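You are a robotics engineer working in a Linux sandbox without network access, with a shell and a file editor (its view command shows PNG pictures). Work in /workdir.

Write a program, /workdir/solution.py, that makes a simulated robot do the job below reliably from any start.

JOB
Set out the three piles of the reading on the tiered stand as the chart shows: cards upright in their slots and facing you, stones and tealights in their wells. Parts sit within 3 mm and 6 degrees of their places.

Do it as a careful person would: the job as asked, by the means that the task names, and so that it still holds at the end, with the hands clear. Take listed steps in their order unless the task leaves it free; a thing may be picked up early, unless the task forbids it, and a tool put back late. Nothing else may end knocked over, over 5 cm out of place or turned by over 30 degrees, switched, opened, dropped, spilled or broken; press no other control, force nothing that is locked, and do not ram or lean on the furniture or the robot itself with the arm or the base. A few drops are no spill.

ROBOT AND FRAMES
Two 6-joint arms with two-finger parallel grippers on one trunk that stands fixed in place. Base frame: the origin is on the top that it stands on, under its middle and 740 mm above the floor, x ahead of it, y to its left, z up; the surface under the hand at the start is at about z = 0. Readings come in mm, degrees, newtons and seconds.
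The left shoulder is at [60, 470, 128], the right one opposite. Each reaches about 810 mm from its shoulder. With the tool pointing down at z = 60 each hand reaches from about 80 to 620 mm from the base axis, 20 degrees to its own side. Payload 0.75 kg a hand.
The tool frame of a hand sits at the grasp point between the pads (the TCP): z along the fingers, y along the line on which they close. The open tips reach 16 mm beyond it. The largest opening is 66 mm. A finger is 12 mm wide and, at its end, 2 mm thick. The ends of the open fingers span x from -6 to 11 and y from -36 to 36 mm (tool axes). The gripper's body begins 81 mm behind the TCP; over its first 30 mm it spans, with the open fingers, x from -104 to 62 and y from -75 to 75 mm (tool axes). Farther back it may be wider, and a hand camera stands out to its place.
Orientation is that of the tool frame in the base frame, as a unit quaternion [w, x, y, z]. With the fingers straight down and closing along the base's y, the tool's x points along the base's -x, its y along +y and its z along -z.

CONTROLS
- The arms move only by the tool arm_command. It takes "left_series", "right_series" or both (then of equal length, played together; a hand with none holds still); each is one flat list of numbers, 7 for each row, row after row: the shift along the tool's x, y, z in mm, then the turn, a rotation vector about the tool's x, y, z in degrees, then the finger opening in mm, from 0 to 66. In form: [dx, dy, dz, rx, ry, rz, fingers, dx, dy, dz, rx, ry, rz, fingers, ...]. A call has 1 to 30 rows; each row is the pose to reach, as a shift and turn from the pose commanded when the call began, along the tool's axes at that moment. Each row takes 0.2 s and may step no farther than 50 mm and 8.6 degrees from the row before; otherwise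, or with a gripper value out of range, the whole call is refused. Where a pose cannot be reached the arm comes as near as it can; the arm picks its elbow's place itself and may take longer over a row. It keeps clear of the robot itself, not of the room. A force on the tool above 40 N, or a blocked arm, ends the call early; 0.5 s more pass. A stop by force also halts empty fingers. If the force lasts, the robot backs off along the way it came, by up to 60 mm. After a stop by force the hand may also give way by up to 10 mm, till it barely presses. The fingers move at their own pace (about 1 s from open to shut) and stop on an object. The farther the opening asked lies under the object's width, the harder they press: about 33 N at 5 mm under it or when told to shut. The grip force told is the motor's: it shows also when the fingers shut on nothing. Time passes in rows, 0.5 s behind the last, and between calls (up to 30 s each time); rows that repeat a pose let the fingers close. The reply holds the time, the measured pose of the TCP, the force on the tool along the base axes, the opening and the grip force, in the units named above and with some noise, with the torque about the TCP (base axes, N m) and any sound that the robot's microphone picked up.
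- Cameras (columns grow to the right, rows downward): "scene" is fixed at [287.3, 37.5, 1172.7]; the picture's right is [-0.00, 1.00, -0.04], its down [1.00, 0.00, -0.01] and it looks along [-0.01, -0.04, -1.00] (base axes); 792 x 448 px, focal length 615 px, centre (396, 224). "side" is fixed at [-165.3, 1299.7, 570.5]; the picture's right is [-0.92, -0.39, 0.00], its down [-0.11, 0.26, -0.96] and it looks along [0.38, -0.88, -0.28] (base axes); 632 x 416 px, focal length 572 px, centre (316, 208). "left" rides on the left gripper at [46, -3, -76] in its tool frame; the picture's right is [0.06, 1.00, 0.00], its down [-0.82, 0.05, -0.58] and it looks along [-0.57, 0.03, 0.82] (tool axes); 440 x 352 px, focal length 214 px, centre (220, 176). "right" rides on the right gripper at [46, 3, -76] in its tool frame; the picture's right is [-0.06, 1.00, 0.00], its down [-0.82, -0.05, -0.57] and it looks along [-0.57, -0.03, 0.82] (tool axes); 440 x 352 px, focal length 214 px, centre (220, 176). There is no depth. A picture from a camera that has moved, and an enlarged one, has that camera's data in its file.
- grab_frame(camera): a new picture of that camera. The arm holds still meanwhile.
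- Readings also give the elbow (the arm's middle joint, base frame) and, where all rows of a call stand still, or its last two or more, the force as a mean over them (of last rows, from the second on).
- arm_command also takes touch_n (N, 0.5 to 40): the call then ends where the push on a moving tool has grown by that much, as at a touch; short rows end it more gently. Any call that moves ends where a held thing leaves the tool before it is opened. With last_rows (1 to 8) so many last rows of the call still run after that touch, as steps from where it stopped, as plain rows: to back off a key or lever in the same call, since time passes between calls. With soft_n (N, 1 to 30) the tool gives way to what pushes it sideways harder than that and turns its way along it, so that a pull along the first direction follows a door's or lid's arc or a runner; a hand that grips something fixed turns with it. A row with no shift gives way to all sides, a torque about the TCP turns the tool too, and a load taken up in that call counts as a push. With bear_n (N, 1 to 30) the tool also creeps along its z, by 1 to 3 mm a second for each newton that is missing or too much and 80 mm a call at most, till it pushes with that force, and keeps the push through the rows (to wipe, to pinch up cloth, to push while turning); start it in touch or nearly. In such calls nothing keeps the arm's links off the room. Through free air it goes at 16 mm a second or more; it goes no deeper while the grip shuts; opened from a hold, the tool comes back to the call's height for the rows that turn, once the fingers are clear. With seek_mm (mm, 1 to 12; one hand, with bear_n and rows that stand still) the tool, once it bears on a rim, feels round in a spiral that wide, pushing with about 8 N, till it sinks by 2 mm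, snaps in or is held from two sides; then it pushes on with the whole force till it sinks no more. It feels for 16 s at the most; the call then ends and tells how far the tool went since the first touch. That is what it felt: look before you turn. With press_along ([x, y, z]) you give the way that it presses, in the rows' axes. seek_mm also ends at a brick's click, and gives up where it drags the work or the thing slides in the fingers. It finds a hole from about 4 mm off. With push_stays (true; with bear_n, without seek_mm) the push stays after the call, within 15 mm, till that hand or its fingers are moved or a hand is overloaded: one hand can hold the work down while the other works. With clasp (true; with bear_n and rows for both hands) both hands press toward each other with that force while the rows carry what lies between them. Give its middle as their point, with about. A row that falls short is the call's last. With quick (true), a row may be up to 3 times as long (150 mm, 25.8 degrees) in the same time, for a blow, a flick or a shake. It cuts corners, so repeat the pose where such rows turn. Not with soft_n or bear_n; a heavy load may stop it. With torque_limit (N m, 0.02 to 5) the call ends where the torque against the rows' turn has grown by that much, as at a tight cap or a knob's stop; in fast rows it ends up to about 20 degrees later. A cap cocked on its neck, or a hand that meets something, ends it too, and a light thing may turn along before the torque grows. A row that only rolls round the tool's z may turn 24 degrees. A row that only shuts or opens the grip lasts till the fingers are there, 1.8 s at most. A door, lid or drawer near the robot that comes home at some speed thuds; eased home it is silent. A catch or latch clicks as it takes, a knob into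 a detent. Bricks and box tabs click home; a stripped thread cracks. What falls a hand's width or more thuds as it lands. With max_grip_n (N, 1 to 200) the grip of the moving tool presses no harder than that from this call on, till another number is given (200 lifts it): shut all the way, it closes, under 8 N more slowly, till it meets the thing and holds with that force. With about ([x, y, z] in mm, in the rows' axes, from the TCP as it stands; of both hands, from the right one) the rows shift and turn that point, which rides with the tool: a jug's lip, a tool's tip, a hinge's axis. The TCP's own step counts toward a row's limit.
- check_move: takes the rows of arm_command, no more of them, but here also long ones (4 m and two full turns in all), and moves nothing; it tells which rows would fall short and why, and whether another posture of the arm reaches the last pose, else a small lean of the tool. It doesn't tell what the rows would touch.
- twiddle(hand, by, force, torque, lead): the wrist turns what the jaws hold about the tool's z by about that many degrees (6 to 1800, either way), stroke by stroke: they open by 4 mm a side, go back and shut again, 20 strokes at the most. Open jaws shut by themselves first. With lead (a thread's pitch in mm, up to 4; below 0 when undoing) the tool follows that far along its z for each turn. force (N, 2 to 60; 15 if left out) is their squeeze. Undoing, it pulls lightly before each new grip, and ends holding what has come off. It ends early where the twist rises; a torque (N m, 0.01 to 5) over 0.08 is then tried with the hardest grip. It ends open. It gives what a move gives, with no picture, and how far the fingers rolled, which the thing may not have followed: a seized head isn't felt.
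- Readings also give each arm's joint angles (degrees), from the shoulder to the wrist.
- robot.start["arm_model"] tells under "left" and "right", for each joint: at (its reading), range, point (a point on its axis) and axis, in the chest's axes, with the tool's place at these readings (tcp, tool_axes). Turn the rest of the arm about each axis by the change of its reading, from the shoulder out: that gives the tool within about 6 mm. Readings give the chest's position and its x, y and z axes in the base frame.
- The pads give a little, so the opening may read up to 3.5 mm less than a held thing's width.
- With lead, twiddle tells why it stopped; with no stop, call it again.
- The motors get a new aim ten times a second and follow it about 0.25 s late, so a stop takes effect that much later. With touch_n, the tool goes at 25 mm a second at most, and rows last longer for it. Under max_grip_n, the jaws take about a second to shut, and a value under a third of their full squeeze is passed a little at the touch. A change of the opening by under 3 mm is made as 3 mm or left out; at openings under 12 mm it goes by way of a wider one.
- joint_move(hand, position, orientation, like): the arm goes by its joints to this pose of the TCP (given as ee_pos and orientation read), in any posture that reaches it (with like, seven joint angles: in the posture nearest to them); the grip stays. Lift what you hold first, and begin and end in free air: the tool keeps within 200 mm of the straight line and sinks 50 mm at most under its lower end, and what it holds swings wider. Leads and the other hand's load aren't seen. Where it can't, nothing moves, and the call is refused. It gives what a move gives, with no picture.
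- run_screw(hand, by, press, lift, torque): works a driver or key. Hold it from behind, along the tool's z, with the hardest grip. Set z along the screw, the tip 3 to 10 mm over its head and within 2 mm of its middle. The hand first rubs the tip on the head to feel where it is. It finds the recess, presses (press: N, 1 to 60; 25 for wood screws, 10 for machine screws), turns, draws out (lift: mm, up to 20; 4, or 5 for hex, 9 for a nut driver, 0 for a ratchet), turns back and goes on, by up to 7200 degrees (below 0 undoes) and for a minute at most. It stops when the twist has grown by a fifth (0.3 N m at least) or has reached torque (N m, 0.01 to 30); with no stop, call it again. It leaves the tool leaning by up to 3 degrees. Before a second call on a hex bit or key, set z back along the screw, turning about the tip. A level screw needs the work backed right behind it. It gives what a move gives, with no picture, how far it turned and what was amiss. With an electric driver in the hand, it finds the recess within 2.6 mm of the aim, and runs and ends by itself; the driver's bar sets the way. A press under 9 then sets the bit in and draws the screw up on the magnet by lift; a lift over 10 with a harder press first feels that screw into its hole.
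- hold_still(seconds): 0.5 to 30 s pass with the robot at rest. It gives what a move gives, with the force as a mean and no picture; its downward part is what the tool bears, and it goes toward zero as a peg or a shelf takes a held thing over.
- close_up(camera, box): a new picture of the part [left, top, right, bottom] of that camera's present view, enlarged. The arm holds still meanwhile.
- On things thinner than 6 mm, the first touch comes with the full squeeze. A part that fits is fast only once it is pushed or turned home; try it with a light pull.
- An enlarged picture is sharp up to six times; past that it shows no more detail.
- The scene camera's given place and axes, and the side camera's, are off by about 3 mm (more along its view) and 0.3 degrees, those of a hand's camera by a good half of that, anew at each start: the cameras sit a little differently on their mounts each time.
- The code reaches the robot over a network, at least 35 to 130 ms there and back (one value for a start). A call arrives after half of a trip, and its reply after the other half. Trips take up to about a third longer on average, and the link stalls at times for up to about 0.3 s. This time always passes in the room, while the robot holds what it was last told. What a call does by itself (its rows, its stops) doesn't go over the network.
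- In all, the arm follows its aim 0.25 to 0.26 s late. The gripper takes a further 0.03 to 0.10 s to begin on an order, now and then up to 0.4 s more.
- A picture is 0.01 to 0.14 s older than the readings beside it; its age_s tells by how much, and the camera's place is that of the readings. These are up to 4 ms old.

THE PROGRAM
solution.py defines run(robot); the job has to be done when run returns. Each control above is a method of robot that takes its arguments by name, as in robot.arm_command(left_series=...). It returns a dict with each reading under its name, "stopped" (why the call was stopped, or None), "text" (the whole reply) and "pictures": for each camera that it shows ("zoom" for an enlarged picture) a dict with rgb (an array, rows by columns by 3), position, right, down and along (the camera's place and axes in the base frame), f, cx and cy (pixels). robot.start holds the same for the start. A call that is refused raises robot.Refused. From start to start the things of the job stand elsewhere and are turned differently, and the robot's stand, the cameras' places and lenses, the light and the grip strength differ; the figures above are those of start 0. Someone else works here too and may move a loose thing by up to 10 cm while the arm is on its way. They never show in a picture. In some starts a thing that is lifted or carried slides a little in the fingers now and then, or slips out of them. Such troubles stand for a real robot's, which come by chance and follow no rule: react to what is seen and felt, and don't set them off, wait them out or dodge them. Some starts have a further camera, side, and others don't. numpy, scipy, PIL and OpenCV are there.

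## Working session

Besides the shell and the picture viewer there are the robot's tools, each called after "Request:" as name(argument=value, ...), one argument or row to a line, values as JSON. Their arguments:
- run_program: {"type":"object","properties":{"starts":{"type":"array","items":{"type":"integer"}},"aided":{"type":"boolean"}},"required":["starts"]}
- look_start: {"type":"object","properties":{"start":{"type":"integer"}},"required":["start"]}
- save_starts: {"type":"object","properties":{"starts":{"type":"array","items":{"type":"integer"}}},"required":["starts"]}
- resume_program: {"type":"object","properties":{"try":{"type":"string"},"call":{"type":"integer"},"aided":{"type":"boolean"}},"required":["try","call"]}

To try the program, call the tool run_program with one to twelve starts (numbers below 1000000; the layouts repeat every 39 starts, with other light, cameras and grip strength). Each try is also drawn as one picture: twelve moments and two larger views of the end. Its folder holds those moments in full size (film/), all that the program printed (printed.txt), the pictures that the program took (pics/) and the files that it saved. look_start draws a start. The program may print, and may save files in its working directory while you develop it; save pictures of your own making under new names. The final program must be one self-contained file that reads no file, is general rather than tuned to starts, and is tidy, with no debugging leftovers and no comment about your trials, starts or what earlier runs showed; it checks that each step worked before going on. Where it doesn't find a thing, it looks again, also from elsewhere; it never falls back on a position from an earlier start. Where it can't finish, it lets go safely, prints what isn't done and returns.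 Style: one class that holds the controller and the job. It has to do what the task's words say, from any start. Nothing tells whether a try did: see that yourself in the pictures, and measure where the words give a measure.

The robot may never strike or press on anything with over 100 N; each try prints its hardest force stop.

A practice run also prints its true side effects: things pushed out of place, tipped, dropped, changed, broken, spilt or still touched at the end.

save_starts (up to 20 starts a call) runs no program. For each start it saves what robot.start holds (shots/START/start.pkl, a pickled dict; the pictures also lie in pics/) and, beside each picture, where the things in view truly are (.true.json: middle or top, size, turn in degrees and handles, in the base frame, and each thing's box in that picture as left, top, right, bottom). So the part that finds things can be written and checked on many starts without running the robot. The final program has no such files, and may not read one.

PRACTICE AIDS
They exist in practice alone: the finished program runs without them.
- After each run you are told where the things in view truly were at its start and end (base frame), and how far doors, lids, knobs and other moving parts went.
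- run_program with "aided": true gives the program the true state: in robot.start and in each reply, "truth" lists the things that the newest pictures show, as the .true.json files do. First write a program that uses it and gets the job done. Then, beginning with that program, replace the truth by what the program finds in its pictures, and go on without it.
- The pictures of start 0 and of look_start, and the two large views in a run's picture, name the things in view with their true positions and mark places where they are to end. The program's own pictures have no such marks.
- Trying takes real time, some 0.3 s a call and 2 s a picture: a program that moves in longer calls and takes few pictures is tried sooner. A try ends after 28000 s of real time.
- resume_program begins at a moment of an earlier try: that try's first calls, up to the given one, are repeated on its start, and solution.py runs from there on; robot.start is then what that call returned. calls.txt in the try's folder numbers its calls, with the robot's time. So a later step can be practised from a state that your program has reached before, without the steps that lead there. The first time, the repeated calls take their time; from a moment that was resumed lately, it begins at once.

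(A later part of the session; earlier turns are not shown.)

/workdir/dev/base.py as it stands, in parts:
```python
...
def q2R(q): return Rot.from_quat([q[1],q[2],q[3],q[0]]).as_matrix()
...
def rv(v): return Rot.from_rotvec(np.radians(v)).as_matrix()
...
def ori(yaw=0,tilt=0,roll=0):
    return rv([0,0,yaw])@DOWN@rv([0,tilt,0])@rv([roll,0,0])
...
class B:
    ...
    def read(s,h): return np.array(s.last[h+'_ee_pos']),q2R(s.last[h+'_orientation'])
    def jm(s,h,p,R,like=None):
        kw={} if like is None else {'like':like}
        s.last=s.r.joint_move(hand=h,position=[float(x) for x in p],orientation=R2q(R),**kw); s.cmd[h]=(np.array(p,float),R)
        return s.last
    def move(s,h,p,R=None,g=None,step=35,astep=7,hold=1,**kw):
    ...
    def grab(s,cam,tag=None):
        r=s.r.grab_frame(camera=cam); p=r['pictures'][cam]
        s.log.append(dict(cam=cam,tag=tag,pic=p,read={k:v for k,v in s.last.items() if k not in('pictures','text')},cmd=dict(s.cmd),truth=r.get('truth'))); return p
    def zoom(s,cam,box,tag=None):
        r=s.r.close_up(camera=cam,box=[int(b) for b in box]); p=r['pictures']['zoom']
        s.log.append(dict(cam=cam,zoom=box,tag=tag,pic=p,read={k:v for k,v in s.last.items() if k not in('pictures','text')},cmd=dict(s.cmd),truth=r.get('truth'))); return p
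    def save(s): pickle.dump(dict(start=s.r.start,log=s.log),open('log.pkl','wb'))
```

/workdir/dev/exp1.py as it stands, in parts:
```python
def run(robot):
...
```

View /workdir/view/a.png

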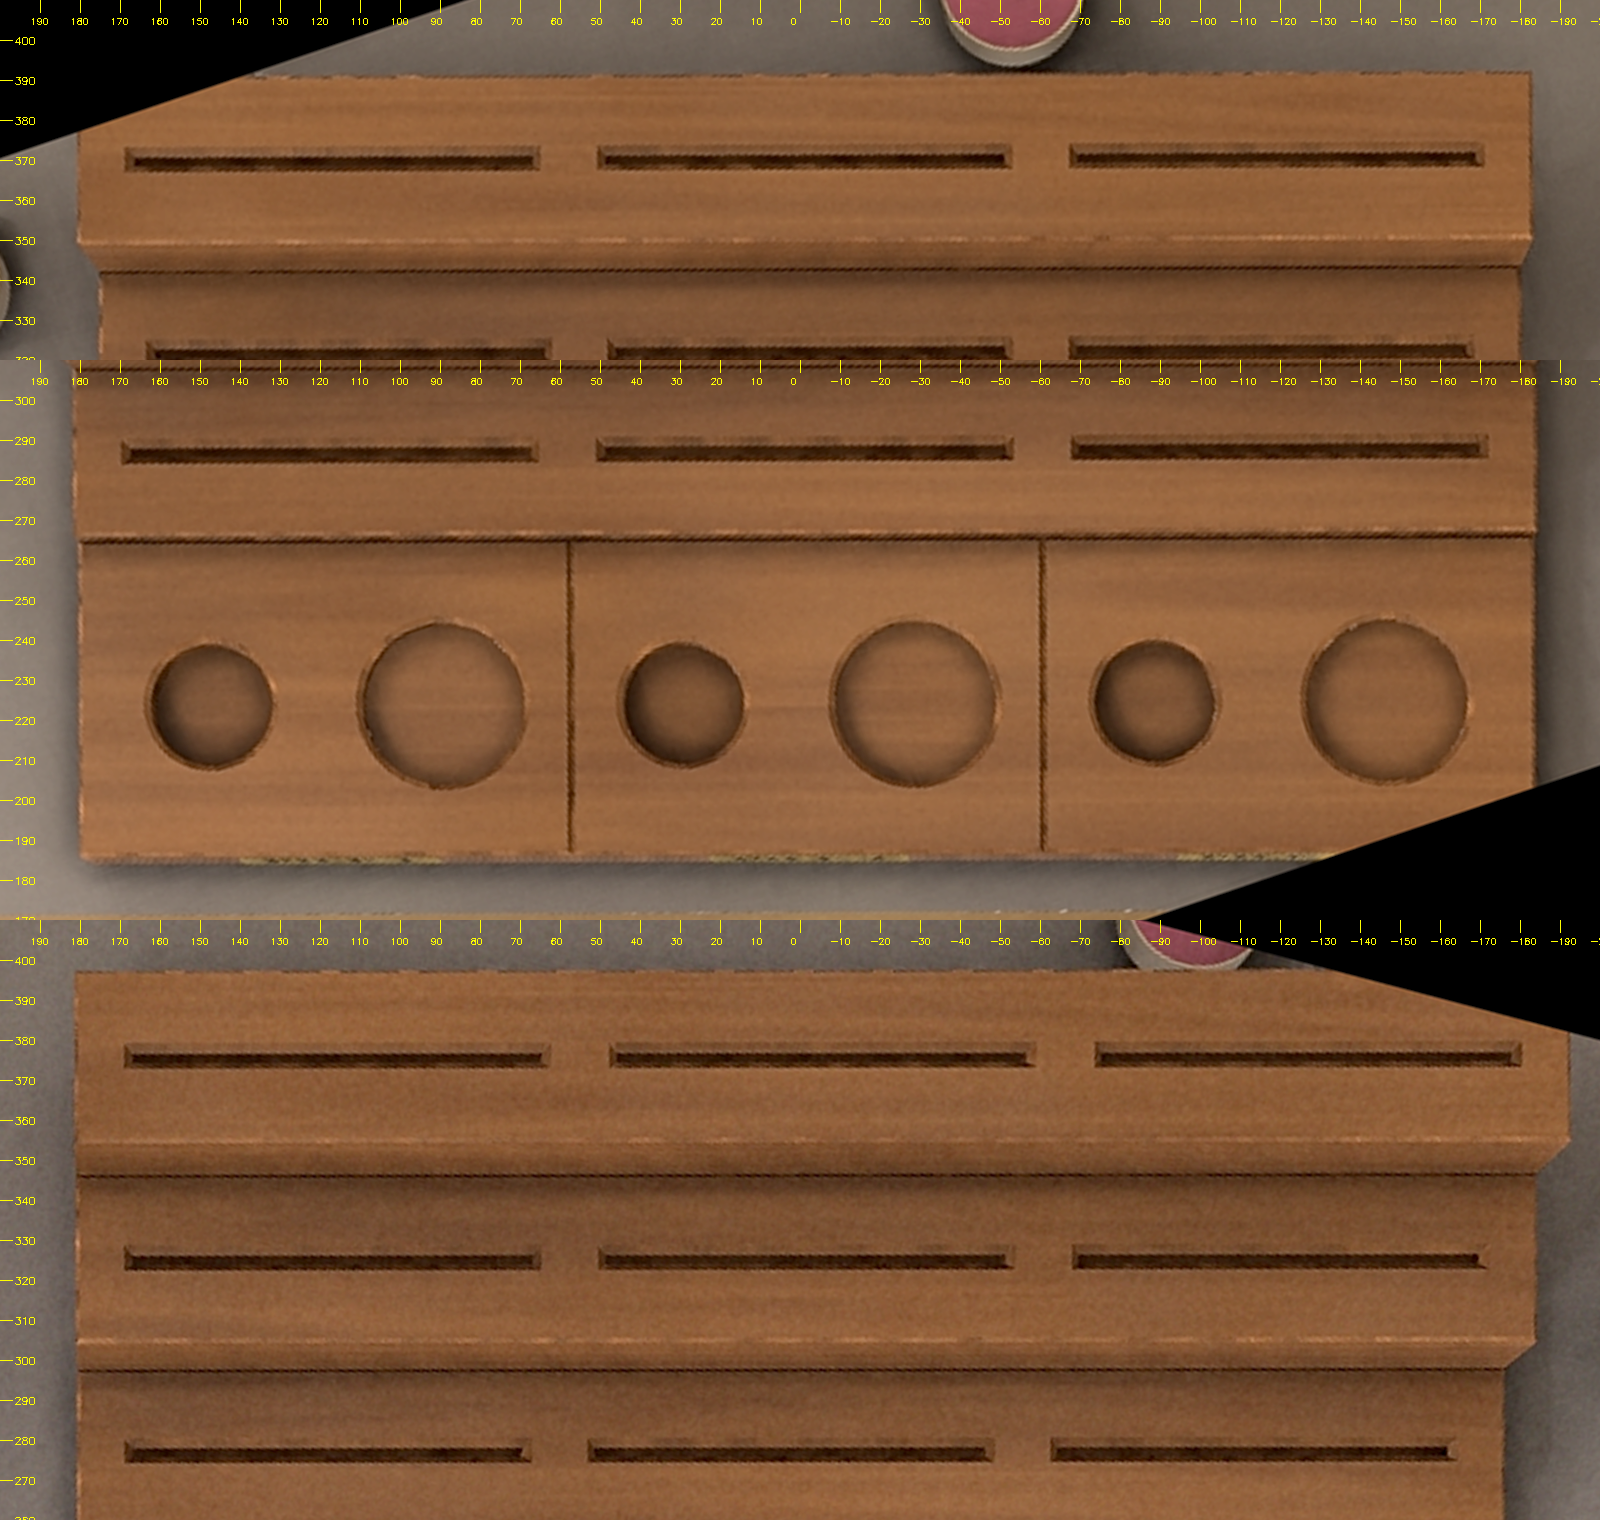

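```bash
cd /workdir; cat > dev/fit.py <<'E'
import cv2,numpy as np,pickle,sys
sys.path.insert(0,'/workdir/dev')
from base import *
G=dict(x0=-102.5,xl=-23.5,dx=42.,zt=25.,z0=31.,z1=57.,z2=83.,hw=182.,pitch=118.,sx=-2.5,sdx=42.,sl=50.,sw=1.5,ch=1.5,wx=-65.,wy0=29.5,wy1=-29.5,r0=15.5,r1=20.7,wz=1.0)
def seg(a,b,dark,ch,step=4,trim=1.5,tag=0):
    a,b=np.array(a,float),np.array(b,float);L=np.linalg.norm(b-a);t=(b-a)/L
    n=max(1,int(round(seg.L.setdefault(len(seg.out),L)/step)))
    s=np.linspace(trim,L-trim,n) if n>1 else np.array([L/2])
    seg.out.append(np.c_[a+s[:,None]*t,np.tile(t,(n,1)),np.tile(dark,(n,1)),np.full(n,ch),np.full(n,tag)])
seg.L={}
def model(g):
    seg.out=[]
    zs=[g['z0'],g['z1'],g['z2']];hw=g['hw']
    for i,z in enumerate(zs):
        x=g['sx']+g['sdx']*i
        for k in(-1,0,1):
            y=k*g['pitch'];zz=z-g['ch']
            for s in(-1,1):
                seg([x+s*g['sw'],y-g['sl'],zz],[x+s*g['sw'],y+g['sl'],zz],[-s,0,0],0,step=8,trim=4,tag=1)
                for _ in range(3): seg([x-1,y+s*g['sl'],zz],[x+1,y+s*g['sl'],zz],[0,-s,0],0,tag=2)
        xa=g['xl']+g['dx']*i
        for s in(-1,1): seg([xa,s*hw,z],[xa+g['dx'],s*hw,z],[0,s,0],1,trim=4,tag=3)
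    for s in(-1,1): seg([g['x0'],s*hw,g['zt']],[g['xl'],s*hw,g['zt']],[0,s,0],1,trim=4,tag=3)
    xb=g['xl']+3*g['dx']
    seg([xb,-hw,zs[2]],[xb,hw,zs[2]],[1,0,0],1,step=8,trim=4,tag=4)
    seg([g['x0'],-hw,g['zt']],[g['x0'],hw,g['zt']],[-1,0,0],1,step=8,trim=4,tag=5)
    for k in(-1,0,1):
        for wy,r in((g['wy0'],g['r0']),(g['wy1'],g['r1'])):
            a=np.arange(24)*2*np.pi/24;u=np.c_[np.cos(a),np.sin(a),0*a]
            seg.out.append(np.c_[np.array([g['wx'],k*g['pitch']+wy,g['zt']-g['wz']])+r*u,np.c_[-u[:,1],u[:,0],0*a],-u,0*a,0*a+6])
    M=np.vstack(seg.out); M[:,0]+=291
    return M
def boxes(g):
    zs=[g['z0'],g['z1'],g['z2']]
    return [([291+g['xl']+g['dx']*i,-g['hw'],9],[291+g['xl']+g['dx']*(i+1),g['hw'],z]) for i,z in enumerate(zs)]+[([291+g['x0'],-g['hw'],9],[291+g['xl'],g['hw'],g['zt']])]
def hidden(P,c,bx,eps=2.0):
    d=c-P;d[np.abs(d)<1e-9]=1e-9;h=np.zeros(len(P),bool)
    for lo,hi in bx:
        t0=(np.array(lo)+eps-P)/d;t1=(np.array(hi)-eps-P)/d
        a=np.minimum(t0,t1).max(1);b=np.maximum(t0,t1).min(1)
        h|=(a<b)&(b>0)&(a<1)
    return h
class Cam:
    def __init__(s,p):
        s.p=np.array(p['position'],float);R=np.array([p['right'],p['down'],p['along']],float).T
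        u,_,v=np.linalg.svd(R);s.R=u@v;s.f=p['f'];s.c=np.array([p['cx'],p['cy']])-0.5
        im=p['rgb'].astype('f4');s.rgb=p['rgb']
        b=cv2.GaussianBlur(im,(0,0),0.7)
        lum=b.sum(2)/3
        s.ch=np.dstack([np.log(lum+8),2*(np.log(b[...,0]+8)-np.log(b[...,2]+8))*0.6])
        s.h,s.w=lum.shape
    def proj(s,P,R=None,p=None):
        R=s.R if R is None else R;p=s.p if p is None else p
        d=(P-p)@R;return s.c+s.f*d[...,:2]/np.maximum(d[...,2:],1e-3)
def fingers(cam):
    r=cam.rgb.astype('f4');b=cv2.blur(r,(3,3))
    m=((b.max(2)<0.45*np.median(b.max(2)))&(b[...,0]<1.6*b[...,2]+4)).astype('u1')
    m=cv2.morphologyEx(m,cv2.MORPH_OPEN,np.ones((5,5),'u1'));return cv2.dilate(m,np.ones((9,9),'u1'))>0
def frame(cam,M,bx,mask):
    P=M[:,:3];uv=cam.proj(P);t=cam.proj(P+M[:,3:6]*0.5)-uv;t/=np.linalg.norm(t,axis=1,keepdims=True)+1e-9
    n=np.c_[-t[:,1],t[:,0]];n*=np.sign(((cam.proj(P+M[:,6:9]*0.5)-uv)*n).sum(1))[:,None]
    ok=(uv>3).all(1)&(uv[:,0]<cam.w-4)&(uv[:,1]<cam.h-4)&(((P-cam.p)@cam.R[:,2])>20)&~hidden(P,cam.p,bx)
    sil=M[:,9]==1
    ok&=~(sil&(((cam.p-P)*M[:,6:9]).sum(1)>-2))
    if mask is not None:
        i=np.clip(uv.round().astype(int),0,[cam.w-1,cam.h-1]);ok&=~mask[i[:,1],i[:,0]]
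    return uv,n,ok
def match(cam,M,bx,mask,rad):
    uv,n,ok=frame(cam,M,bx,mask);idx=np.where(ok)[0];uv=uv[idx];n=n[idx]
    s=np.arange(-rad-1,rad+1.01,0.5);q=(uv[:,None]+s[None,:,None]*n[:,None]).astype('f4')
    pr=cv2.remap(cam.ch,q[...,0],q[...,1],cv2.INTER_CUBIC,borderMode=cv2.BORDER_REPLICATE)
    pr=np.where(M[idx,9][:,None]==0,pr[...,0],pr[...,1])
    g=pr[:,:-2]-pr[:,2:];s=s[1:-1]
    j=(g*np.exp(-0.5*(s/rad)**2))[:,1:-1].argmax(1)+1;r=np.arange(len(j))
    a,b,c=g[r,j-1],g[r,j],g[r,j+1];d=s[j]+0.25*np.clip((a-c)/np.minimum(a-2*b+c,-1e-6),-2,2)
    w=np.clip((b-0.025)/0.06,0,1)*(b>=a-0.003)*(b>=c-0.003)
    return idx,uv+d[:,None]*n,n,w
def coarse(cam,M,bx,mask,rad=30,rolls=range(-6,7,1)):
    ch=cv2.GaussianBlur(cam.ch,(0,0),0.8);gx=cv2.Sobel(ch,-1,1,0)/8;gy=cv2.Sobel(ch,-1,0,1)/8
    m=np.sqrt(gx**2+gy**2);k=1/(m+0.04)
    if mask is not None:k[mask]=0
    gx=np.pad(gx*k,((rad,rad),(rad,rad),(0,0)));gy=np.pad(gy*k,((rad,rad),(rad,rad),(0,0)))
    R0=cam.R.copy();best=(-1,None)
    step=np.degrees(1.5/cam.f)
    A=np.arange(-rad,rad+1)
    for roll in rolls:
      for ax in(-3,0,3):
       for ay in(-3,0,3):
        if len(rolls)==1 and (ax or ay): continue
        cam.R=R0@rv([ax,ay,roll]);uv,n,ok=frame(cam,M,bx,None)
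        i=uv[ok].round().astype(int)+rad;c=M[ok,9].astype(int);n=n[ok];r=rad if len(rolls)==1 else 9
        S=np.zeros((2*r+1,2*r+1),'f4')
        for (u,v),cc,(nx,ny) in zip(i,c,n): S-=nx*gx[v-r:v+r+1,u-r:u+r+1,cc]+ny*gy[v-r:v+r+1,u-r:u+r+1,cc]
        v,u=np.unravel_index(S.argmax(),S.shape)
        if S.max()>best[0]:best=(S.max(),cam.R@rv(np.degrees([(v-r)/cam.f,-(u-r)/cam.f,0])),S.max()/len(i))
    cam.R=best[1];return best[2]
def refine(cam,M,bx,mask,rads=(6,4,3,2,2),prior=(30,8)):
    p0,R0=cam.p.copy(),cam.R.copy()
    for rad in rads:
        idx,q,n,w=match(cam,M,bx,mask,rad);P=M[idx,:3]
        for it in range(4):
            d=(P-cam.p)@cam.R;r=((cam.proj(P)-q)*n).sum(1)
            gd=cam.f*np.c_[n/d[:,2:],-(n*d[:,:2]).sum(1)/d[:,2]**2]
            J=np.c_[-gd@cam.R.T,np.radians(np.cross(gd,d))]
            sc=max(0.4,rad/4);W=w/(1+(r/sc)**2)**2/0.5**2
            L=np.diag([1/prior[0]**2]*3+[1/prior[1]**2]*3)
            e=np.r_[cam.p-p0,np.degrees(Rot.from_matrix(R0.T@cam.R).as_rotvec())]
            H=J.T@(J*W[:,None])+L;x=-np.linalg.solve(H,J.T@(W*r)+L@e)
            cam.p=cam.p+x[:3];cam.R=cam.R@rv(x[3:])
    good=(w>0.3)&(np.abs(r)<0.7)
    return dict(idx=idx,q=q,n=n,w=w,r=r,frac=good.mean(),N=good.sum(),sd=np.sqrt(np.diag(np.linalg.inv(H))),rms=np.sqrt((r[good]**2).mean()))
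def draw(cam,M,res,s=2):
    im=cv2.resize(cam.rgb[:,:,::-1],None,fx=s,fy=s,interpolation=cv2.INTER_CUBIC);im=np.clip(im*1.4,0,255).astype('u1')
    for uv,r,w in zip(cam.proj(M[res['idx'],:3]),res['r'],res['w']):
        cv2.circle(im,tuple(((uv+0.5)*s*16-8).astype(int)),12,(0,255,0) if abs(r)<0.7 and w>0.3 else (0,0,255),-1,16,4)
    return im
if __name__=='__main__':
    M=model(G);bx=boxes(G);out=[]
    for run in('005_start3','005_start4'):
        L=pickle.load(open(f'runs/{run}/log.pkl','rb'))['log']
        for i,l in enumerate(L[1:]):
            cam=Cam(l['pic']);p0,R0=cam.p.copy(),cam.R.copy();hand=l['cam']!='scene';mask=fingers(cam) if hand else None
            sc=coarse(cam,M,bx,mask,rolls=range(-6,7,2) if hand else [0]);res=refine(cam,M,bx,mask,prior=(30,8) if hand else (5,0.5))
            out.append((run,i,l,cam,mask,res))
            if run.endswith('3'): print(i,l['cam'],round(sc,2),round(res['frac'],2),res['N'],round(res['rms'],2),(cam.p-p0).round(1),np.degrees(Rot.from_matrix(cam.R@R0.T).as_rotvec()).round(2),res['sd'].round(2)[[0,3]])
    pickle.dump([(a,b,c,d.p,d.R) for a,b,c,d,e,f in out],open('view/fits.pkl','wb'))
    cv2.imwrite('view/a.png',np.vstack([np.hstack([draw(out[i][3],M,out[i][5]) for i in r]) for r in((2,7),(13,18))]))
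E
time python3 dev/fit.py
```

```text
0 scene 0.76 0.54 297 0.35 [ 0.8 -0.4  4.3] [ 0.04 -0.01 -0.2 ] [2.63 0.12]
1 left 0.46 0.7 241 0.29 [-0.3 -8.   4.2] [-1.76 -0.16  4.25] [1.42 0.27]
2 left 0.39 0.72 321 0.31 [ -7.2 -10.8  -0.6] [-1.63 -1.55  4.46] [0.64 0.13]
3 left 0.33 0.65 251 0.33 [-5.3 -9.6  1.5] [-1.96 -1.07  4.29] [0.32 0.09]
4 left 0.23 0.56 233 0.3 [ -3.5 -11.2   4.5] [-3.1   0.16  3.62] [0.28 0.09]
5 left 0.39 0.62 269 0.3 [-4.6 -8.4  2. ] [-1.94 -0.45  4.18] [0.46 0.11]
6 left 0.56 0.75 349 0.28 [-7.  -4.8  0.7] [-1.75 -1.15  4.11] [0.76 0.09]
7 left 0.72 0.78 420 0.3 [-3.2 -2.6  0.1] [-1.68 -0.17  3.99] [0.55 0.06]
8 left 0.79 0.77 253 0.31 [-5.  -2.9  2.5] [-1.76  1.03  3.94] [0.64 0.11]
9 left 0.59 0.77 376 0.33 [-2.2 -3.4 -0.7] [-1.1  -0.48  4.02] [0.57 0.06]
10 left 0.59 0.75 221 0.24 [-4.6 -6.9  0.9] [-1.48 -1.78  4.19] [1.21 0.24]
11 left 0.68 0.82 227 0.32 [-5.5 -7.6  3. ] [-1.16 -2.47  4.33] [1.19 0.23]
12 left 0.71 0.66 205 0.29 [-0.1 -2.7  6.2] [-1.58 -1.48  4.09] [0.83 0.14]
13 left 0.61 0.66 348 0.32 [ 6.1 -0.6  2.8] [-1.64  1.61  4.22] [0.49 0.07]
14 left 0.62 0.7 326 0.34 [8.3 0.8 1.4] [-1.8   3.2   3.85] [0.59 0.08]
15 left 0.67 0.71 279 0.3 [ 6.6 -0.7  2.4] [-1.49  1.57  4.17] [0.67 0.1 ]
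16 left 0.66 0.58 232 0.34 [6.5 1.2 0.1] [-1.58  1.46  4.36] [0.47 0.1 ]
17 left 0.7 0.78 164 0.29 [10.3 -0.  -3. ] [-1.1   1.92  4.32] [0.92 0.2 ]
18 left 0.77 0.84 62 0.22 [ 6.6  5.6 -3.5] [-1.35  0.96  4.55] [3.94 0.5 ]
19 left 0.59 0.75 206 0.35 [-5.6 -7.7  1.5] [-1.42 -2.36  4.35] [0.84 0.18]
20 left 0.46 0.77 271 0.29 [ 0.4 -9.6  4.9] [-1.55 -0.02  4.34] [1.2  0.23]
21 right 0.39 0.72 255 0.35 [-19.5   1.9 -13.6] [ 2.62 -4.78  1.03] [0.97 0.2 ]
22 right 0.4 0.72 310 0.32 [-8.1 -1.6 -2.6] [ 2.92 -1.75  1.07] [0.58 0.12]
23 right 0.31 0.59 249 0.32 [-8.2  2.9 -4.6] [ 2.21 -2.3   0.86] [0.27 0.08]
24 right 0.25 0.57 248 0.31 [-8.1  2.8 -3.5] [ 2.11 -1.48  1.7 ] [0.25 0.08]
25 right 0.43 0.63 278 0.28 [-7.4  3.2 -4.1] [ 2.22 -2.26  0.89] [0.54 0.13]
26 right 0.5 0.74 338 0.26 [-6.3  2.8 -1.6] [ 1.81 -2.27  0.64] [0.86 0.1 ]
27 right 0.58 0.76 413 0.29 [-1.9  2.2 -1.1] [ 1.7  -1.54  0.69] [0.63 0.06]
28 right 0.72 0.74 237 0.31 [-1.8  0.7 -1.5] [ 2.31 -1.72  0.47] [0.65 0.1 ]
29 right 0.61 0.77 378 0.37 [-1.6 -0.9 -0.9] [ 1.38 -2.11  0.67] [0.64 0.09]
30 right 0.59 0.67 206 0.25 [-5.  7.  0.] [ 1.16 -2.13  0.43] [1.38 0.27]
31 right 0.65 0.73 208 0.29 [-1.6  3.1  0.8] [ 1.69 -1.3   0.58] [1.11 0.24]
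32 right 0.73 0.72 218 0.34 [ 1.7  4.8 -2.2] [ 1.15 -0.41  0.46] [0.75 0.14]
33 right 0.69 0.68 345 0.31 [ 2.2  2.3 -0.6] [ 1.51 -0.56  0.01] [0.5  0.06]
34 right 0.68 0.65 295 0.33 [-3.3  2.8  2.9] [ 1.27 -1.93 -0.37] [0.55 0.08]
35 right 0.73 0.73 282 0.32 [-0.5  3.1  2.1] [ 1.21 -1.4   0.05] [0.62 0.13]
36 right 0.63 0.61 213 0.34 [-0.1 -4.  -1. ] [ 2.16 -1.56 -0.18] [0.48 0.15]
37 right 0.67 0.7 137 0.31 [ 5.2  6.9 -1.3] [-0.23 -0.72  0.06] [1.02 0.19]
38 right 0.71 0.73 48 0.27 [ 9.7  8.2 -1.7] [-0.82 -0.62  0.96] [4.13 0.76]
39 right 0.63 0.67 189 0.3 [-10.3   2.9  -1.2] [ 2.22 -3.03  0.85] [0.88 0.17]
40 right 0.38 0.75 273 0.35 [-19.1   1.6 -13. ] [ 2.67 -4.74  1.06] [0.92 0.2 ]
real	0m19.440s
user	0m19.178s
sys	0m0.368s
```

View /workdir/view/a.png

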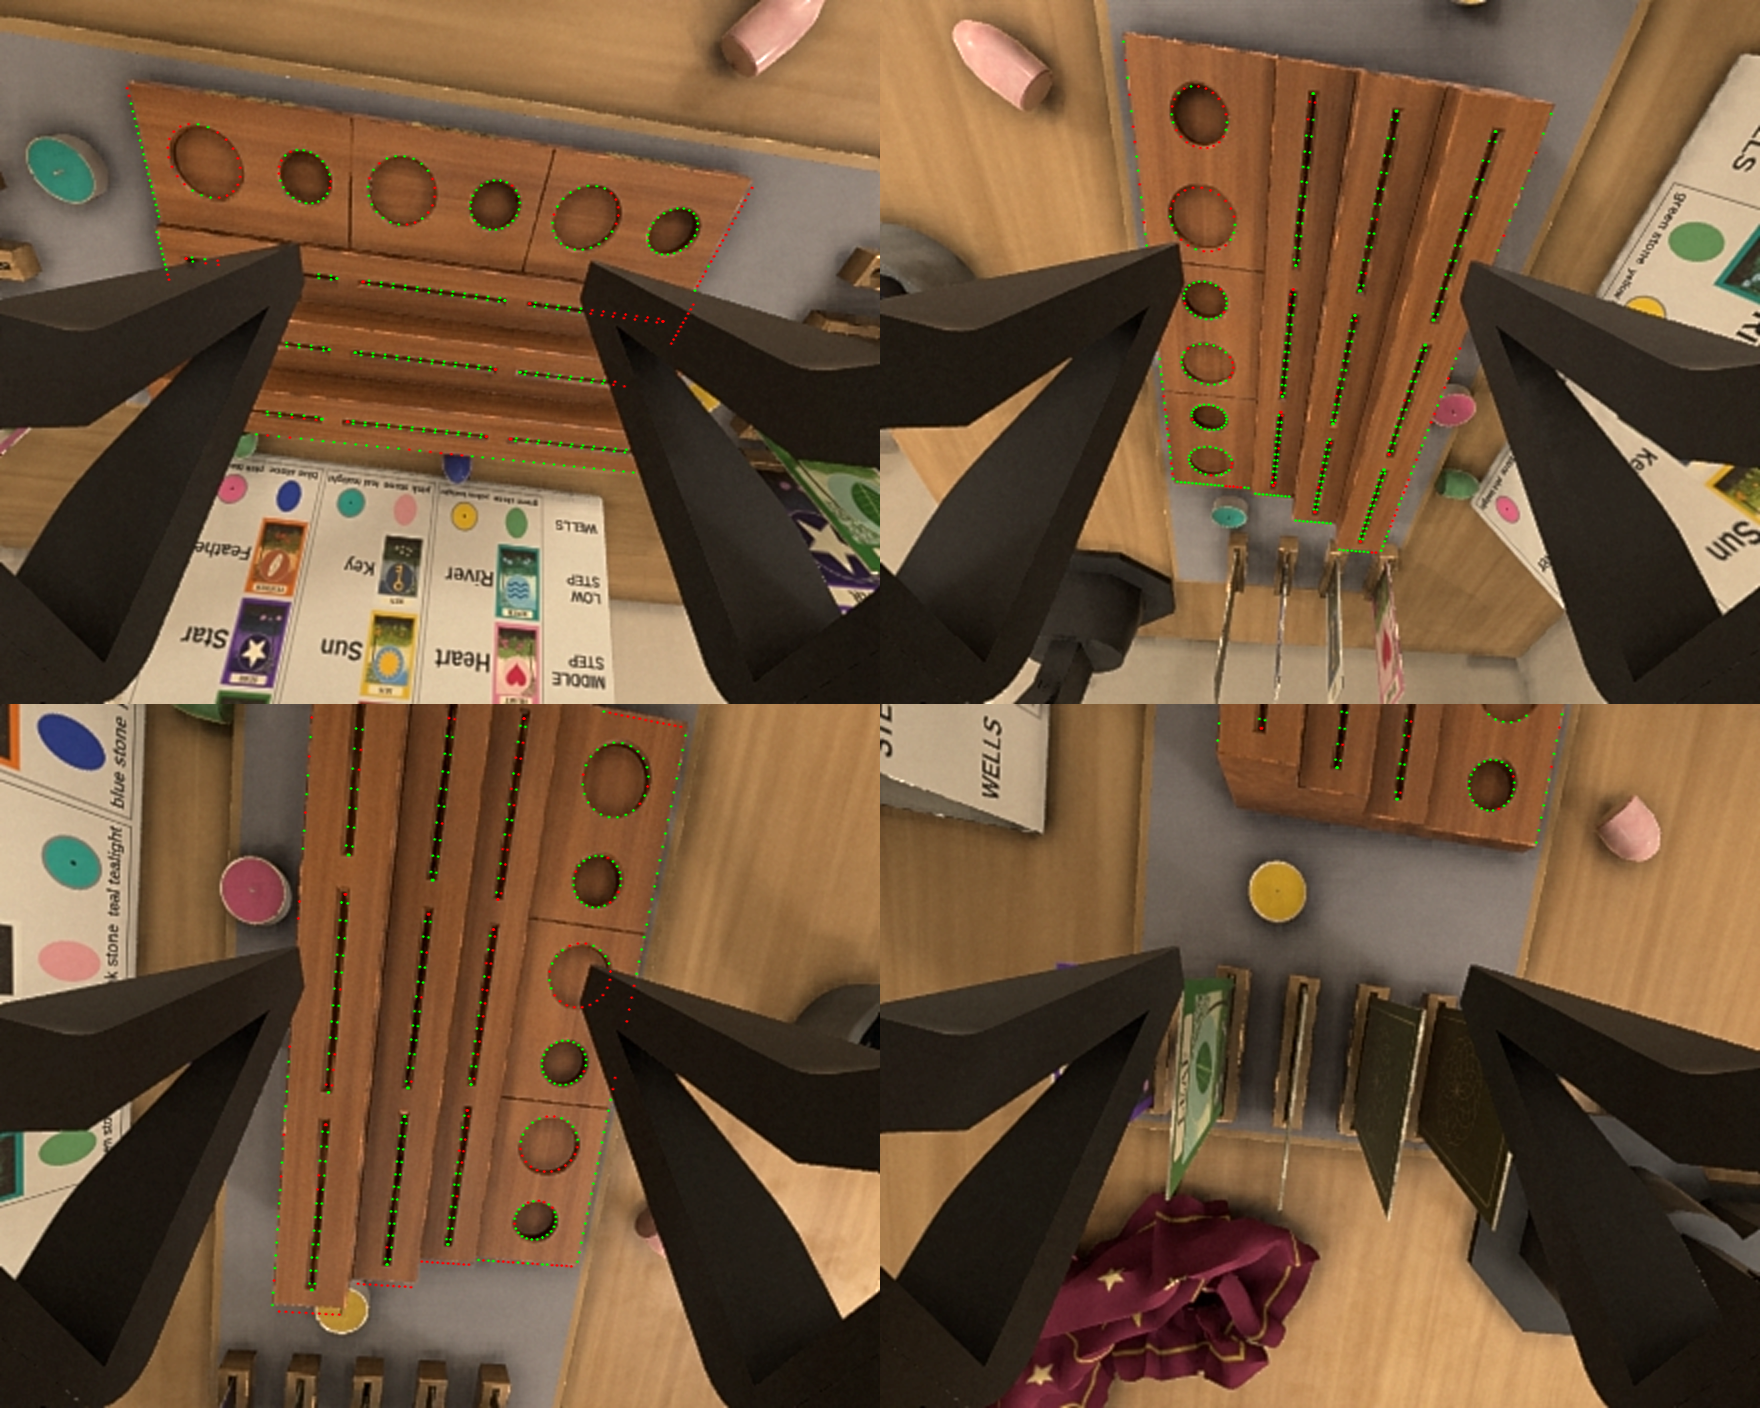

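```bash
cd /workdir; cat > dev/ba.py <<'E'
import sys; sys.path.insert(0,'/workdir/dev')
import fit
from fit import *
def proj2(s,P,R=None,p=None):
    R=s.R if R is None else R;p=s.p if p is None else p
    d=(P-p)@R;x=d[...,:2]/np.maximum(d[...,2:],1e-3)
    k=s.k;r2=np.minimum((x**2).sum(-1,keepdims=True),2.5)
    return s.c+k[2:4]+s.f*x*(1+k[0]+k[1]*r2+k[4]*r2**2)
Cam.proj=proj2
F=pickle.load(open('view/fits.pkl','rb'))
K={};cams=[]
for run,i,l,p,R in F:
    if l['cam']=='scene':continue
    c=Cam(l['pic']);c.p=p;c.R=R;c.k=K.setdefault((run,l['cam']),np.zeros(5));c.key=(run,l['cam']);c.mask=fingers(c);cams.append(c)
keys=['x0','xl','dx','zt','z0','z1','sx','sdx','sl','sw','ch','wx','wy0','wy1','r0','r1','wz','pitch']
g=dict(G);kk=list(K)
for it in range(10):
    M=model(g);bx=boxes(g)
    dM=[(model({**g,k:g[k]+0.01})[:,:3]-M[:,:3])/0.01 for k in keys]
    n_g=len(keys)+5*len(kk);H=np.zeros((n_g,n_g));b=np.zeros(n_g);st=[];fr=[];sq=[]
    for c in cams:
        idx,q,n,w=match(c,M,bx,c.mask,3 if it<5 else 2);P=M[idx,:3];u=c.proj(P);r=((u-q)*n).sum(1)
        f=lambda uu:((uu-u)*n).sum(1)/0.01
        Jc=np.array([f(c.proj(P,p=c.p+e*0.01)) for e in np.eye(3)]+[f(c.proj(P,R=c.R@rv(e*0.01))) for e in np.eye(3)]).T
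        Jg=np.zeros((len(r),n_g))
        for j,d in enumerate(dM):Jg[:,j]=f(c.proj(P+0.01*d[idx]))
        for j in range(5):
            c.k[j]+=0.01;Jg[:,len(keys)+5*kk.index(c.key)+j]=f(c.proj(P));c.k[j]-=0.01
        W=w/(1+(r/(1.2 if it<5 else 0.7))**2)**2
        A=np.linalg.inv(Jc.T@(Jc*W[:,None])+1e-4*np.eye(6));Bm=Jc.T@(Jg*W[:,None]);bc=Jc.T@(W*r)
        H+=Jg.T@(Jg*W[:,None])-Bm.T@A@Bm;b+=Jg.T@(W*r)-Bm.T@A@bc;st.append((A,Bm,bc));fr.append(((w>.3)&(abs(r)<.7)).mean());sq.append(np.median(abs(r[w>.3])))
    x=-np.linalg.solve(H+0.5*np.eye(n_g),b)
    for j,k in enumerate(keys):g[k]+=x[j]
    for j,k in enumerate(kk):K[k]+=x[len(keys)+5*j:][:5]
    for c,(A,Bm,bc) in zip(cams,st):
        y=-A@(bc+Bm@x);c.p=c.p+y[:3];c.R=c.R@rv(y[3:])
    print(it,np.mean(fr).round(3),np.mean(sq).round(3))
print({k:round(float(v),2) for k,v in g.items()})
for k in K:print(k,K[k].round(4))
pickle.dump([(run,i,l,c.p,c.R) for (run,i,l,p,R),c in zip([f for f in F if f[2]['cam']!='scene'],cams)],open('view/fits2.pkl','wb'))
E
time python3 dev/ba.py
```

```text
0 0.72 0.299
1 0.796 0.267
2 0.818 0.256
3 0.824 0.254
4 0.829 0.251
5 0.794 0.224
6 0.795 0.218
7 0.793 0.214
8 0.793 0.211
9 0.796 0.212
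{'x0': -102.07, 'xl': -23.56, 'dx': 41.79, 'zt': 25.41, 'z0': 31.84, 'z1': 57.2, 'z2': 83.0, 'hw': 182.0, 'pitch': 117.63, 'sx': -3.34, 'sdx': 41.36, 'sl': 50.9, 'sw': 1.52, 'ch': -1.22, 'wx': -64.47, 'wy0': 30.76, 'wy1': -26.84, 'r0': 15.19, 'r1': 20.73, 'wz': -0.21}
('005_start3', 'left') [ 0.0054 -0.0095  1.0204  0.7415  0.0041]
('005_start3', 'right') [ 0.0037 -0.0035 -0.8086  0.6568  0.0022]
('005_start4', 'left') [ 0.0014 -0.0022  0.3947 -0.1393 -0.0036]
('005_start4', 'right') [ 0.0129 -0.0029 -0.8858  1.5412  0.0021]
real	0m4.450s
user	0m4.341s
sys	0m0.251s
```

```bash
cd /workdir; sed -e 's/x=-np.linalg.solve(H+0.5\*np.eye(n_g),b)/x=-np.linalg.solve(H+np.diag([0.5]*len(keys)+[1e12]*(5*len(kk))),b)/' dev/ba.py > dev/ba0.py; python3 dev/ba0.py | tail -6 | head -2
cat > dev/kin.py <<'E'
import sys; sys.path.insert(0,'/workdir/dev')
from base import *
J=[0,1,3,4,5,6]
class Kin:
    def __init__(s,m,chest=(0,0,128)):
        s.at=np.array(m['at'])[J];s.pt=np.array(m['point'])[J]+chest;s.ax=np.array(m['axis'])[J];s.ax/=np.linalg.norm(s.ax,axis=1,keepdims=True)
        s.tcp=np.array(m['tcp'])+chest;u,_,v=np.linalg.svd(np.array(m['tool_axes']).T);s.R=u@v
    def fk(s,q):
        R=np.eye(3);t=np.zeros(3);pts=[];axs=[]
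        for i in range(6):
            pts.append(R@s.pt[i]+t);axs.append(R@s.ax[i]);Ri=rv(s.ax[i]*(q[i]-s.at[i]));t=t+R@(s.pt[i]-Ri@s.pt[i]);R=R@Ri
        return R@s.tcp+t,R@s.R,np.array(pts),np.array(axs)
E
cat > dev/an.py <<'E'
import sys; sys.path.insert(0,'/workdir/dev')
from kin import *
np.set_printoptions(suppress=True,linewidth=200,precision=2)
F=pickle.load(open('view/fits2.pkl','rb'))
for run in('005_start3','005_start4'):
  st=pickle.load(open(f'runs/{run}/log.pkl','rb'))['start']
  for h in('left','right'):
    k=Kin(st['arm_model'][h]);print(run,h)
    for r,i,l,p,R in F:
        if r!=run or l['cam']!=h:continue
        q=np.array(l['read'][h+'_joint angles'])[J];tp,tR,pts,axs=k.fk(q)
        rp=np.array(l['read'][h+'_ee_pos']);rR=q2R(l['read'][h+'_orientation'])
        pic=l['pic'];p0=np.array(pic['position']);R0=np.array([pic['right'],pic['down'],pic['along']]).T
        dR=R@R0.T;w=np.degrees(Rot.from_matrix(dR).as_rotvec())
        if run.endswith('3'): dx=1
        else: dx=0
        tt=p+dR@(rp-p0)
        Jm=np.r_[np.radians(np.cross(axs,rp-pts)).T,axs.T]
        print(i,q.round(0),'fk',np.linalg.norm(tp-rp).round(1),'dp',(tt-rp).round(1),'w',w.round(2),'wt',(rR.T@w).round(2),'dq',np.linalg.solve(Jm,np.r_[tt-rp,w]).round(2))
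E
python3 dev/an.py | head -42 | cut -c1-190
```

```text
9 0.79 0.214
{'x0': -102.09, 'xl': -23.54, 'dx': 41.86, 'zt': 25.46, 'z0': 31.9, 'z1': 57.26, 'z2': 83.0, 'hw': 182.0, 'pitch': 117.71, 'sx': -3.32, 'sdx': 41.45, 'sl': 50.93, 'sw': 1.52, 'ch': -1.23, 'wx': -64.5, 'wy0': 30.76, 'wy1': -26.86, 'r0': 15.19, 'r1': 20.72, 'wz': -0.23}
005_start3 left
1 [66. -2. 90.  0. 94. 66.] fk 0.4 dp [-0.7 -4.8  1.8] w [-2.16 -0.63  4.08] wt [ 2.2  -0.53 -4.07] dq [ 0.2  -0.7   0.44  0.39 -1.97  4.29]
2 [ 73.  30.  48.   0. 103.  74.] fk 0.2 dp [-1.8 -6.7  3.1] w [-1.93 -0.54  4.21] wt [ 1.96 -0.43 -4.21] dq [ 0.36 -0.13 -0.41  0.16 -1.45  4.61]
3 [72. 19. 80.  0. 83. 72.] fk 0.3 dp [-1.9 -6.5  3.3] w [-2.1  -0.59  4.04] wt [ 2.14 -0.46 -4.04] dq [ 0.38 -0.51  0.09  0.25 -1.76  4.39]
4 [ 80.  16.  87. -20.  76.  84.] fk 0.3 dp [-2.9 -6.7  4.2] w [-3.57 -0.02  3.31] wt [ 2.27  0.1  -4.3 ] dq [ 0.31 -0.5  -0.15  0.37 -1.53  4.29]
5 [68. 17. 78. -0. 86. 38.] fk 0.4 dp [-1.6 -6.2  3. ] w [-2.12 -0.41  4.  ] wt [ 1.69 -1.36 -3.99] dq [ 0.27 -0.51  0.16  0.51 -1.75  4.23]
6 [58. 12. 77.  0. 93. -2.] fk 0.3 dp [-3.8 -5.5  1.9] w [-1.83 -1.41  4.1 ] wt [-0.13 -2.3  -4.1 ] dq [ 0.86 -1.08  1.09 -0.02 -2.32  4.95]
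7 [ 54.   9.  80.  -0.  92. -36.] fk 0.5 dp [-2.8 -5.   1.1] w [-1.78 -0.91  3.97] wt [-0.83 -1.81 -3.97] dq [ 0.53 -0.87  0.93  0.43 -2.01  4.51]
8 [ 58.  19.  68.  10.  78. -33.] fk 0.5 dp [-4.1 -4.5  4.6] w [-1.78  0.4   3.96] wt [-0.84 -1.82 -3.88] dq [ 0.65 -1.11  1.17  0.13 -2.17  4.46]
9 [ 37.   3.  84.   0.  94. -53.] fk 0.5 dp [-2.6 -4.6  0.4] w [-1.3  -1.27  4.11] wt [-1.21 -1.38 -4.1 ] dq [ 0.61 -1.07  1.22  0.39 -1.95  4.74]
10 [53.  9. 74.  0. 99. 53.] fk 0.2 dp [-7.3 -5.5  2.4] w [-1.67 -2.89  4.15] wt [ 1.73 -2.81 -4.18] dq [ 1.89 -2.18  2.43 -1.15 -3.34  5.89]
11 [ 57.  18.  61.   0. 102. 102.] fk 0.4 dp [-5.8 -5.7  2.8] w [-1.24 -2.58  4.22] wt [ 2.69 -0.85 -4.25] dq [ 1.65 -1.55  1.76 -1.38 -2.67  5.6 ]
12 [ 57.  30.  45.  -0. 106. 147.] fk 0.4 dp [-3.3 -4.   3.2] w [-1.39 -1.72  4.08] wt [ 1.62  1.44 -4.11] dq [ 0.81 -1.59  2.04 -0.56 -2.54  4.76]
13 [ 55.  25.  62.  14.  75. 144.] fk 0.5 dp [-2.7 -2.8  5. ] w [-1.52  0.11  4.18] wt [ 1.51  1.6  -3.87] dq [ 0.63 -1.53  1.9  -0.48 -2.7   4.47]
14 [ 56.  26.  64.  25.  58. 139.] fk 0.5 dp [-2.4 -1.7  6. ] w [-1.66  1.27  3.82] wt [ 1.39  1.69 -3.77] dq [ 0.52 -1.52  2.02 -0.09 -2.85  4.05]
15 [ 53.   6.  88.  16.  68. 139.] fk 0.6 dp [-2.5 -2.3  3.4] w [-1.58  0.02  4.15] wt [ 1.65  1.64 -3.77] dq [ 0.71 -1.41  1.61 -0.39 -2.71  4.52]
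16 [ 45.  16.  74.  18.  74. 132.] fk 0.2 dp [-2.3 -2.   4.4] w [-1.4  -0.12  4.25] wt [ 1.8   1.48 -3.82] dq [ 0.55 -1.68  1.99 -0.26 -2.79  4.3 ]
17 [ 35.  -5. 100.  21.  72. 121.] fk 0.6 dp [-1.7 -0.4  2. ] w [-1.32 -0.43  4.36] wt [ 2.16  1.4  -3.78] dq [ 0.33 -1.86  2.04  0.06 -2.86  4.01]
18 [ 18. -14. 106.  24.  82. 106.] fk 0.3 dp [ 0.7 -1.7 -0.4] w [-0.23  0.06  4.4 ] wt [ 1.75  0.31 -4.03] dq [ 0.46 -0.92  1.02 -0.22 -2.05  4.44]
19 [ 63.  11.  82.   0.  88. 108.] fk 0.2 dp [-3.2 -4.9  1.5] w [-1.75 -1.85  4.19] wt [ 2.51  0.05 -4.21] dq [ 1.06 -1.1   1.2  -0.72 -2.5   5.3 ]
20 [66. -0. 88.  0. 94. 67.] fk 0.2 dp [-1.1 -5.5  1.9] w [-2.06 -0.73  4.13] wt [ 2.1  -0.62 -4.13] dq [ 0.37 -0.56  0.27  0.27 -1.89  4.51]
005_start3 right
21 [66. -2. 89.  0. 94. 66.] fk 0.3 dp [-5.2  8.3 -2.5] w [ 2.23 -2.38  0.76] wt [-2.21 -2.4  -0.73] dq [ 2.06 -0.97  1.55 -1.25 -3.59  1.23]
22 [ 73.  29.  50.   0. 103.  73.] fk 0.5 dp [-3.7  7.4 -0.4] w [ 2.23 -1.37  0.59] wt [-2.22 -1.38 -0.58] dq [ 0.93 -0.81  1.38 -0.67 -3.11  0.21]
23 [72. 18. 81.  0. 83. 72.] fk 0.6 dp [-2.8  8.9 -0.1] w [ 1.94 -1.49  0.64] wt [-1.93 -1.51 -0.61] dq [ 1.08 -0.09  0.09 -0.82 -2.31  0.56]
24 [ 80.  16.  87. -20.  77.  84.] fk 0.3 dp [-5.4  9.9  0.3] w [ 1.71 -1.21  1.25] wt [-2.01 -1.24 -0.58] dq [ 1.31  0.26 -0.2  -1.08 -1.74  0.93]
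25 [68. 18. 78.  0. 86. 38.] fk 0.0 dp [-2.9  8.9 -0.3] w [ 1.97 -1.71  0.65] wt [-0.84 -2.47 -0.63] dq [ 1.15 -0.29  0.46 -0.83 -2.63  0.58]
26 [58. 12. 77. -0. 93. -2.] fk 0.3 dp [-3.8  8.5 -0.1] w [ 1.71 -2.3   0.6 ] wt [ 1.15 -2.63 -0.55] dq [ 1.55 -0.82  1.1  -1.01 -2.94  0.95]
27 [ 54.  10.  80.  -0.  92. -37.] fk 0.4 dp [-3.1  8.2  0.6] w [ 1.51 -2.16  0.65] wt [ 2.18 -1.49 -0.62] dq [ 1.46 -0.8   0.92 -0.82 -2.61  0.81]
28 [ 58.  19.  68.  10.  78. -33.] fk 0.3 dp [-2.8  7.7  2.4] w [ 1.61 -2.06  0.3 ] wt [ 1.86 -1.61 -0.95] dq [ 1.15 -0.66  0.86 -0.99 -2.77  0.31]
29 [ 37.   2.  85.   0.  94. -53.] fk 0.2 dp [-1.8  6.4  1.5] w [ 1.03 -2.33  0.59] wt [ 2.33 -1.03 -0.58] dq [ 1.28 -1.21  1.17 -0.56 -2.45  0.66]
30 [53.  9. 74.  0. 98. 53.] fk 0.1 dp [-2.8  8.   0.4] w [ 1.58 -2.29  0.55] wt [-1.56 -2.31 -0.53] dq [ 1.45 -0.91  1.12 -0.88 -2.85  0.79]
31 [ 57.  18.  61.   0. 102. 102.] fk 0.4 dp [-4.8  5.   0.5] w [ 2.14 -2.58  0.62] wt [-3.33 -0.32 -0.6 ] dq [ 1.32 -2.29  3.31 -0.98 -4.23  0.51]
32 [ 57.  31.  44.   0. 106. 146.] fk 0.4 dp [-5.   7.1  0.8] w [ 1.3  -2.47  0.47] wt [-2.49  1.27 -0.43] dq [ 1.47 -1.66  2.64 -1.38 -3.41  0.67]
33 [ 55.  25.  61.  14.  76. 144.] fk 0.5 dp [-4.   5.5  3.1] w [ 1.54 -2.65  0.05] wt [-2.4   1.55 -1.11] dq [ 1.26 -1.59  2.33 -1.44 -3.68  0.22]
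34 [ 56.  26.  64.  25.  59. 139.] fk 0.5 dp [-4.7  4.8  4.3] w [ 1.43 -3.04 -0.36] wt [-2.58  1.45 -1.65] dq [ 1.4  -1.66  2.44 -1.74 -4.08  0.06]
35 [ 53.   5.  89.  16.  68. 139.] fk 0.3 dp [-3.7  4.1  2.3] w [ 1.87 -2.85 -0.  ] wt [-2.6   1.85 -1.19] dq [ 1.35 -1.76  2.3  -1.19 -4.    0.35]
36 [ 44.  15.  75.  18.  74. 132.] fk 0.4 dp [-1.9  4.1  2. ] w [ 1.25 -2.52 -0.13] wt [-2.34  1.26 -0.91] dq [ 0.94 -1.49  2.08 -0.87 -3.43  0.  ]
37 [ 34.  -4. 100.  21.  73. 120.] fk 0.4 dp [-3.   2.4  2.8] w [ 1.12 -3.23 -0.41] wt [-3.11  1.13 -0.96] dq [ 1.17 -2.29  2.27 -0.86 -3.67  0.37]
38 [ 18. -14. 105.  24.  82. 106.] fk 0.1 dp [-4.  -1.7  0.7] w [ 1.3  -3.63 -0.61] wt [-3.55  1.31 -0.96] dq [-0.11 -3.26  3.31  0.3  -3.78 -1.14]
39 [ 62.  12.  82.   0.  88. 108.] fk 0.2 dp [-5.6  7.2 -0.7] w [ 2.03 -3.07  0.76] wt [-3.61 -0.72 -0.73] dq [ 1.99 -1.47  2.12 -1.75 -3.88  1.32]
40 [66. -1. 88.  0. 94. 67.] fk 0.2 dp [-4.9  8.3 -2.3] w [ 2.26 -2.32  0.76] wt [-2.28 -2.3  -0.74] dq [ 1.94 -0.96  1.53 -1.18 -3.58  1.13]Exception ignored on flushing sys.stdout:
BrokenPipeError: [Errno 32] Broken pipe
```

```bash
cd /workdir; cat > dev/exp2.py <<'E'
def run(robot):
    b=B(robot); steps=[]
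    for h,sg in(('left',1),('right',-1)):
        p,R=b.read(h); b.move(h,[p[0],p[1],280]); b.jm(h,[280,sg*470,280],ori())
    sc=b.grab('scene')
    for P in([291,110,46],[291,-110,46],[282,345,46],[382,345,46],[282,-345,46],[400,-345,46]):
        c=proj(sc,P); b.zoom('scene',[c[0]-80,c[1]-55,c[0]+80,c[1]+55],'stand' if abs(P[1])<200 else 'rack')
    h='left'
    def quad(h,tag):
        b.grab(h,tag)
        for bx in([0,0,220,176],[220,0,440,176],[110,0,330,176],[110,130,330,306]): b.zoom(h,bx,tag)
    for p,yaw,t in [([300,50,170],0,0),([290,-40,170],0,0),([300,130,200],-90,0),([320,20,190],90,25),([330,130,200],90,30),([310,-70,190],90,35),([200,40,150],0,-15)]:
        b.move(h,p,ori(yaw,t),hold=3); quad(h,'stand')
    b.move(h,[300,100,250],ori(60,15))
    for p,yaw,t in [([332,320,230],90,25),([282,320,220],90,25),([200,345,260],0,0)]:
        b.move(h,p,ori(yaw,t),hold=3); quad(h,'rack')
    b.move(h,[300,100,260],ori(60,15))
    base=np.array([330,20,220.]);R=ori(90,25)
    def rec(tag):
        r=b.last;steps.append(dict(tag=tag,cmd=b.cmd[h],p=r[h+'_ee_pos'],o=r[h+'_orientation'],q=r[h+'_joint angles'],f=r[h+'_contact_force'],t=r['t']))
    b.move(h,base,R);rec('init')
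    for i in range(4): b.last=robot.hold_still(seconds=1);rec('hold')
    for ax in range(3):
        for v in [1,2,3,4,5,6,8,10,9,8,7,6,5,4,3,2,1,0,-2,-4,-6,0]:
            b.move(h,base+np.eye(3)[ax]*v,R,hold=0);rec(ax)
    for i in range(4): b.last=robot.hold_still(seconds=1);rec('hold')
    b.move(h,[300,60,200],ori(0,0),g=20,hold=4);b.grab('left','f20');b.zoom('left',[110,60,330,236],'f20')
    sd=b.grab('side');c=proj(sd,[300,60,270]);b.zoom('side',[c[0]-90,c[1]-70,c[0]+90,c[1]+70],'grip')
    b.move('right',[300,-300,260],ori(90,-50),hold=3);b.grab('right','grip');b.zoom('right',[110,0,330,176],'grip')
    b.move(h,[300,60,200],ori(90,0),g=20,hold=4);b.grab('right','grip');b.zoom('right',[110,0,330,176],'grip')
    b.zoom('side',[c[0]-90,c[1]-70,c[0]+90,c[1]+70],'grip')
    b.move(h,[300,60,200],ori(90,0),g=66,hold=4);b.zoom('right',[110,0,330,176],'grip')
    b.zoom('side',[c[0]-90,c[1]-70,c[0]+90,c[1]+70],'grip')
    b.move(h,[300,60,200],ori(90,0),g=0,hold=8);b.grab('left','f0');b.zoom('left',[110,60,330,236],'f0');print(b.last['left_width'],b.last['left_grip_force'])
    b.save();pickle.dump(steps,open('steps.pkl','wb'))
E
cat dev/base.py dev/exp2.py > solution.py
```

```text
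(no output)
```

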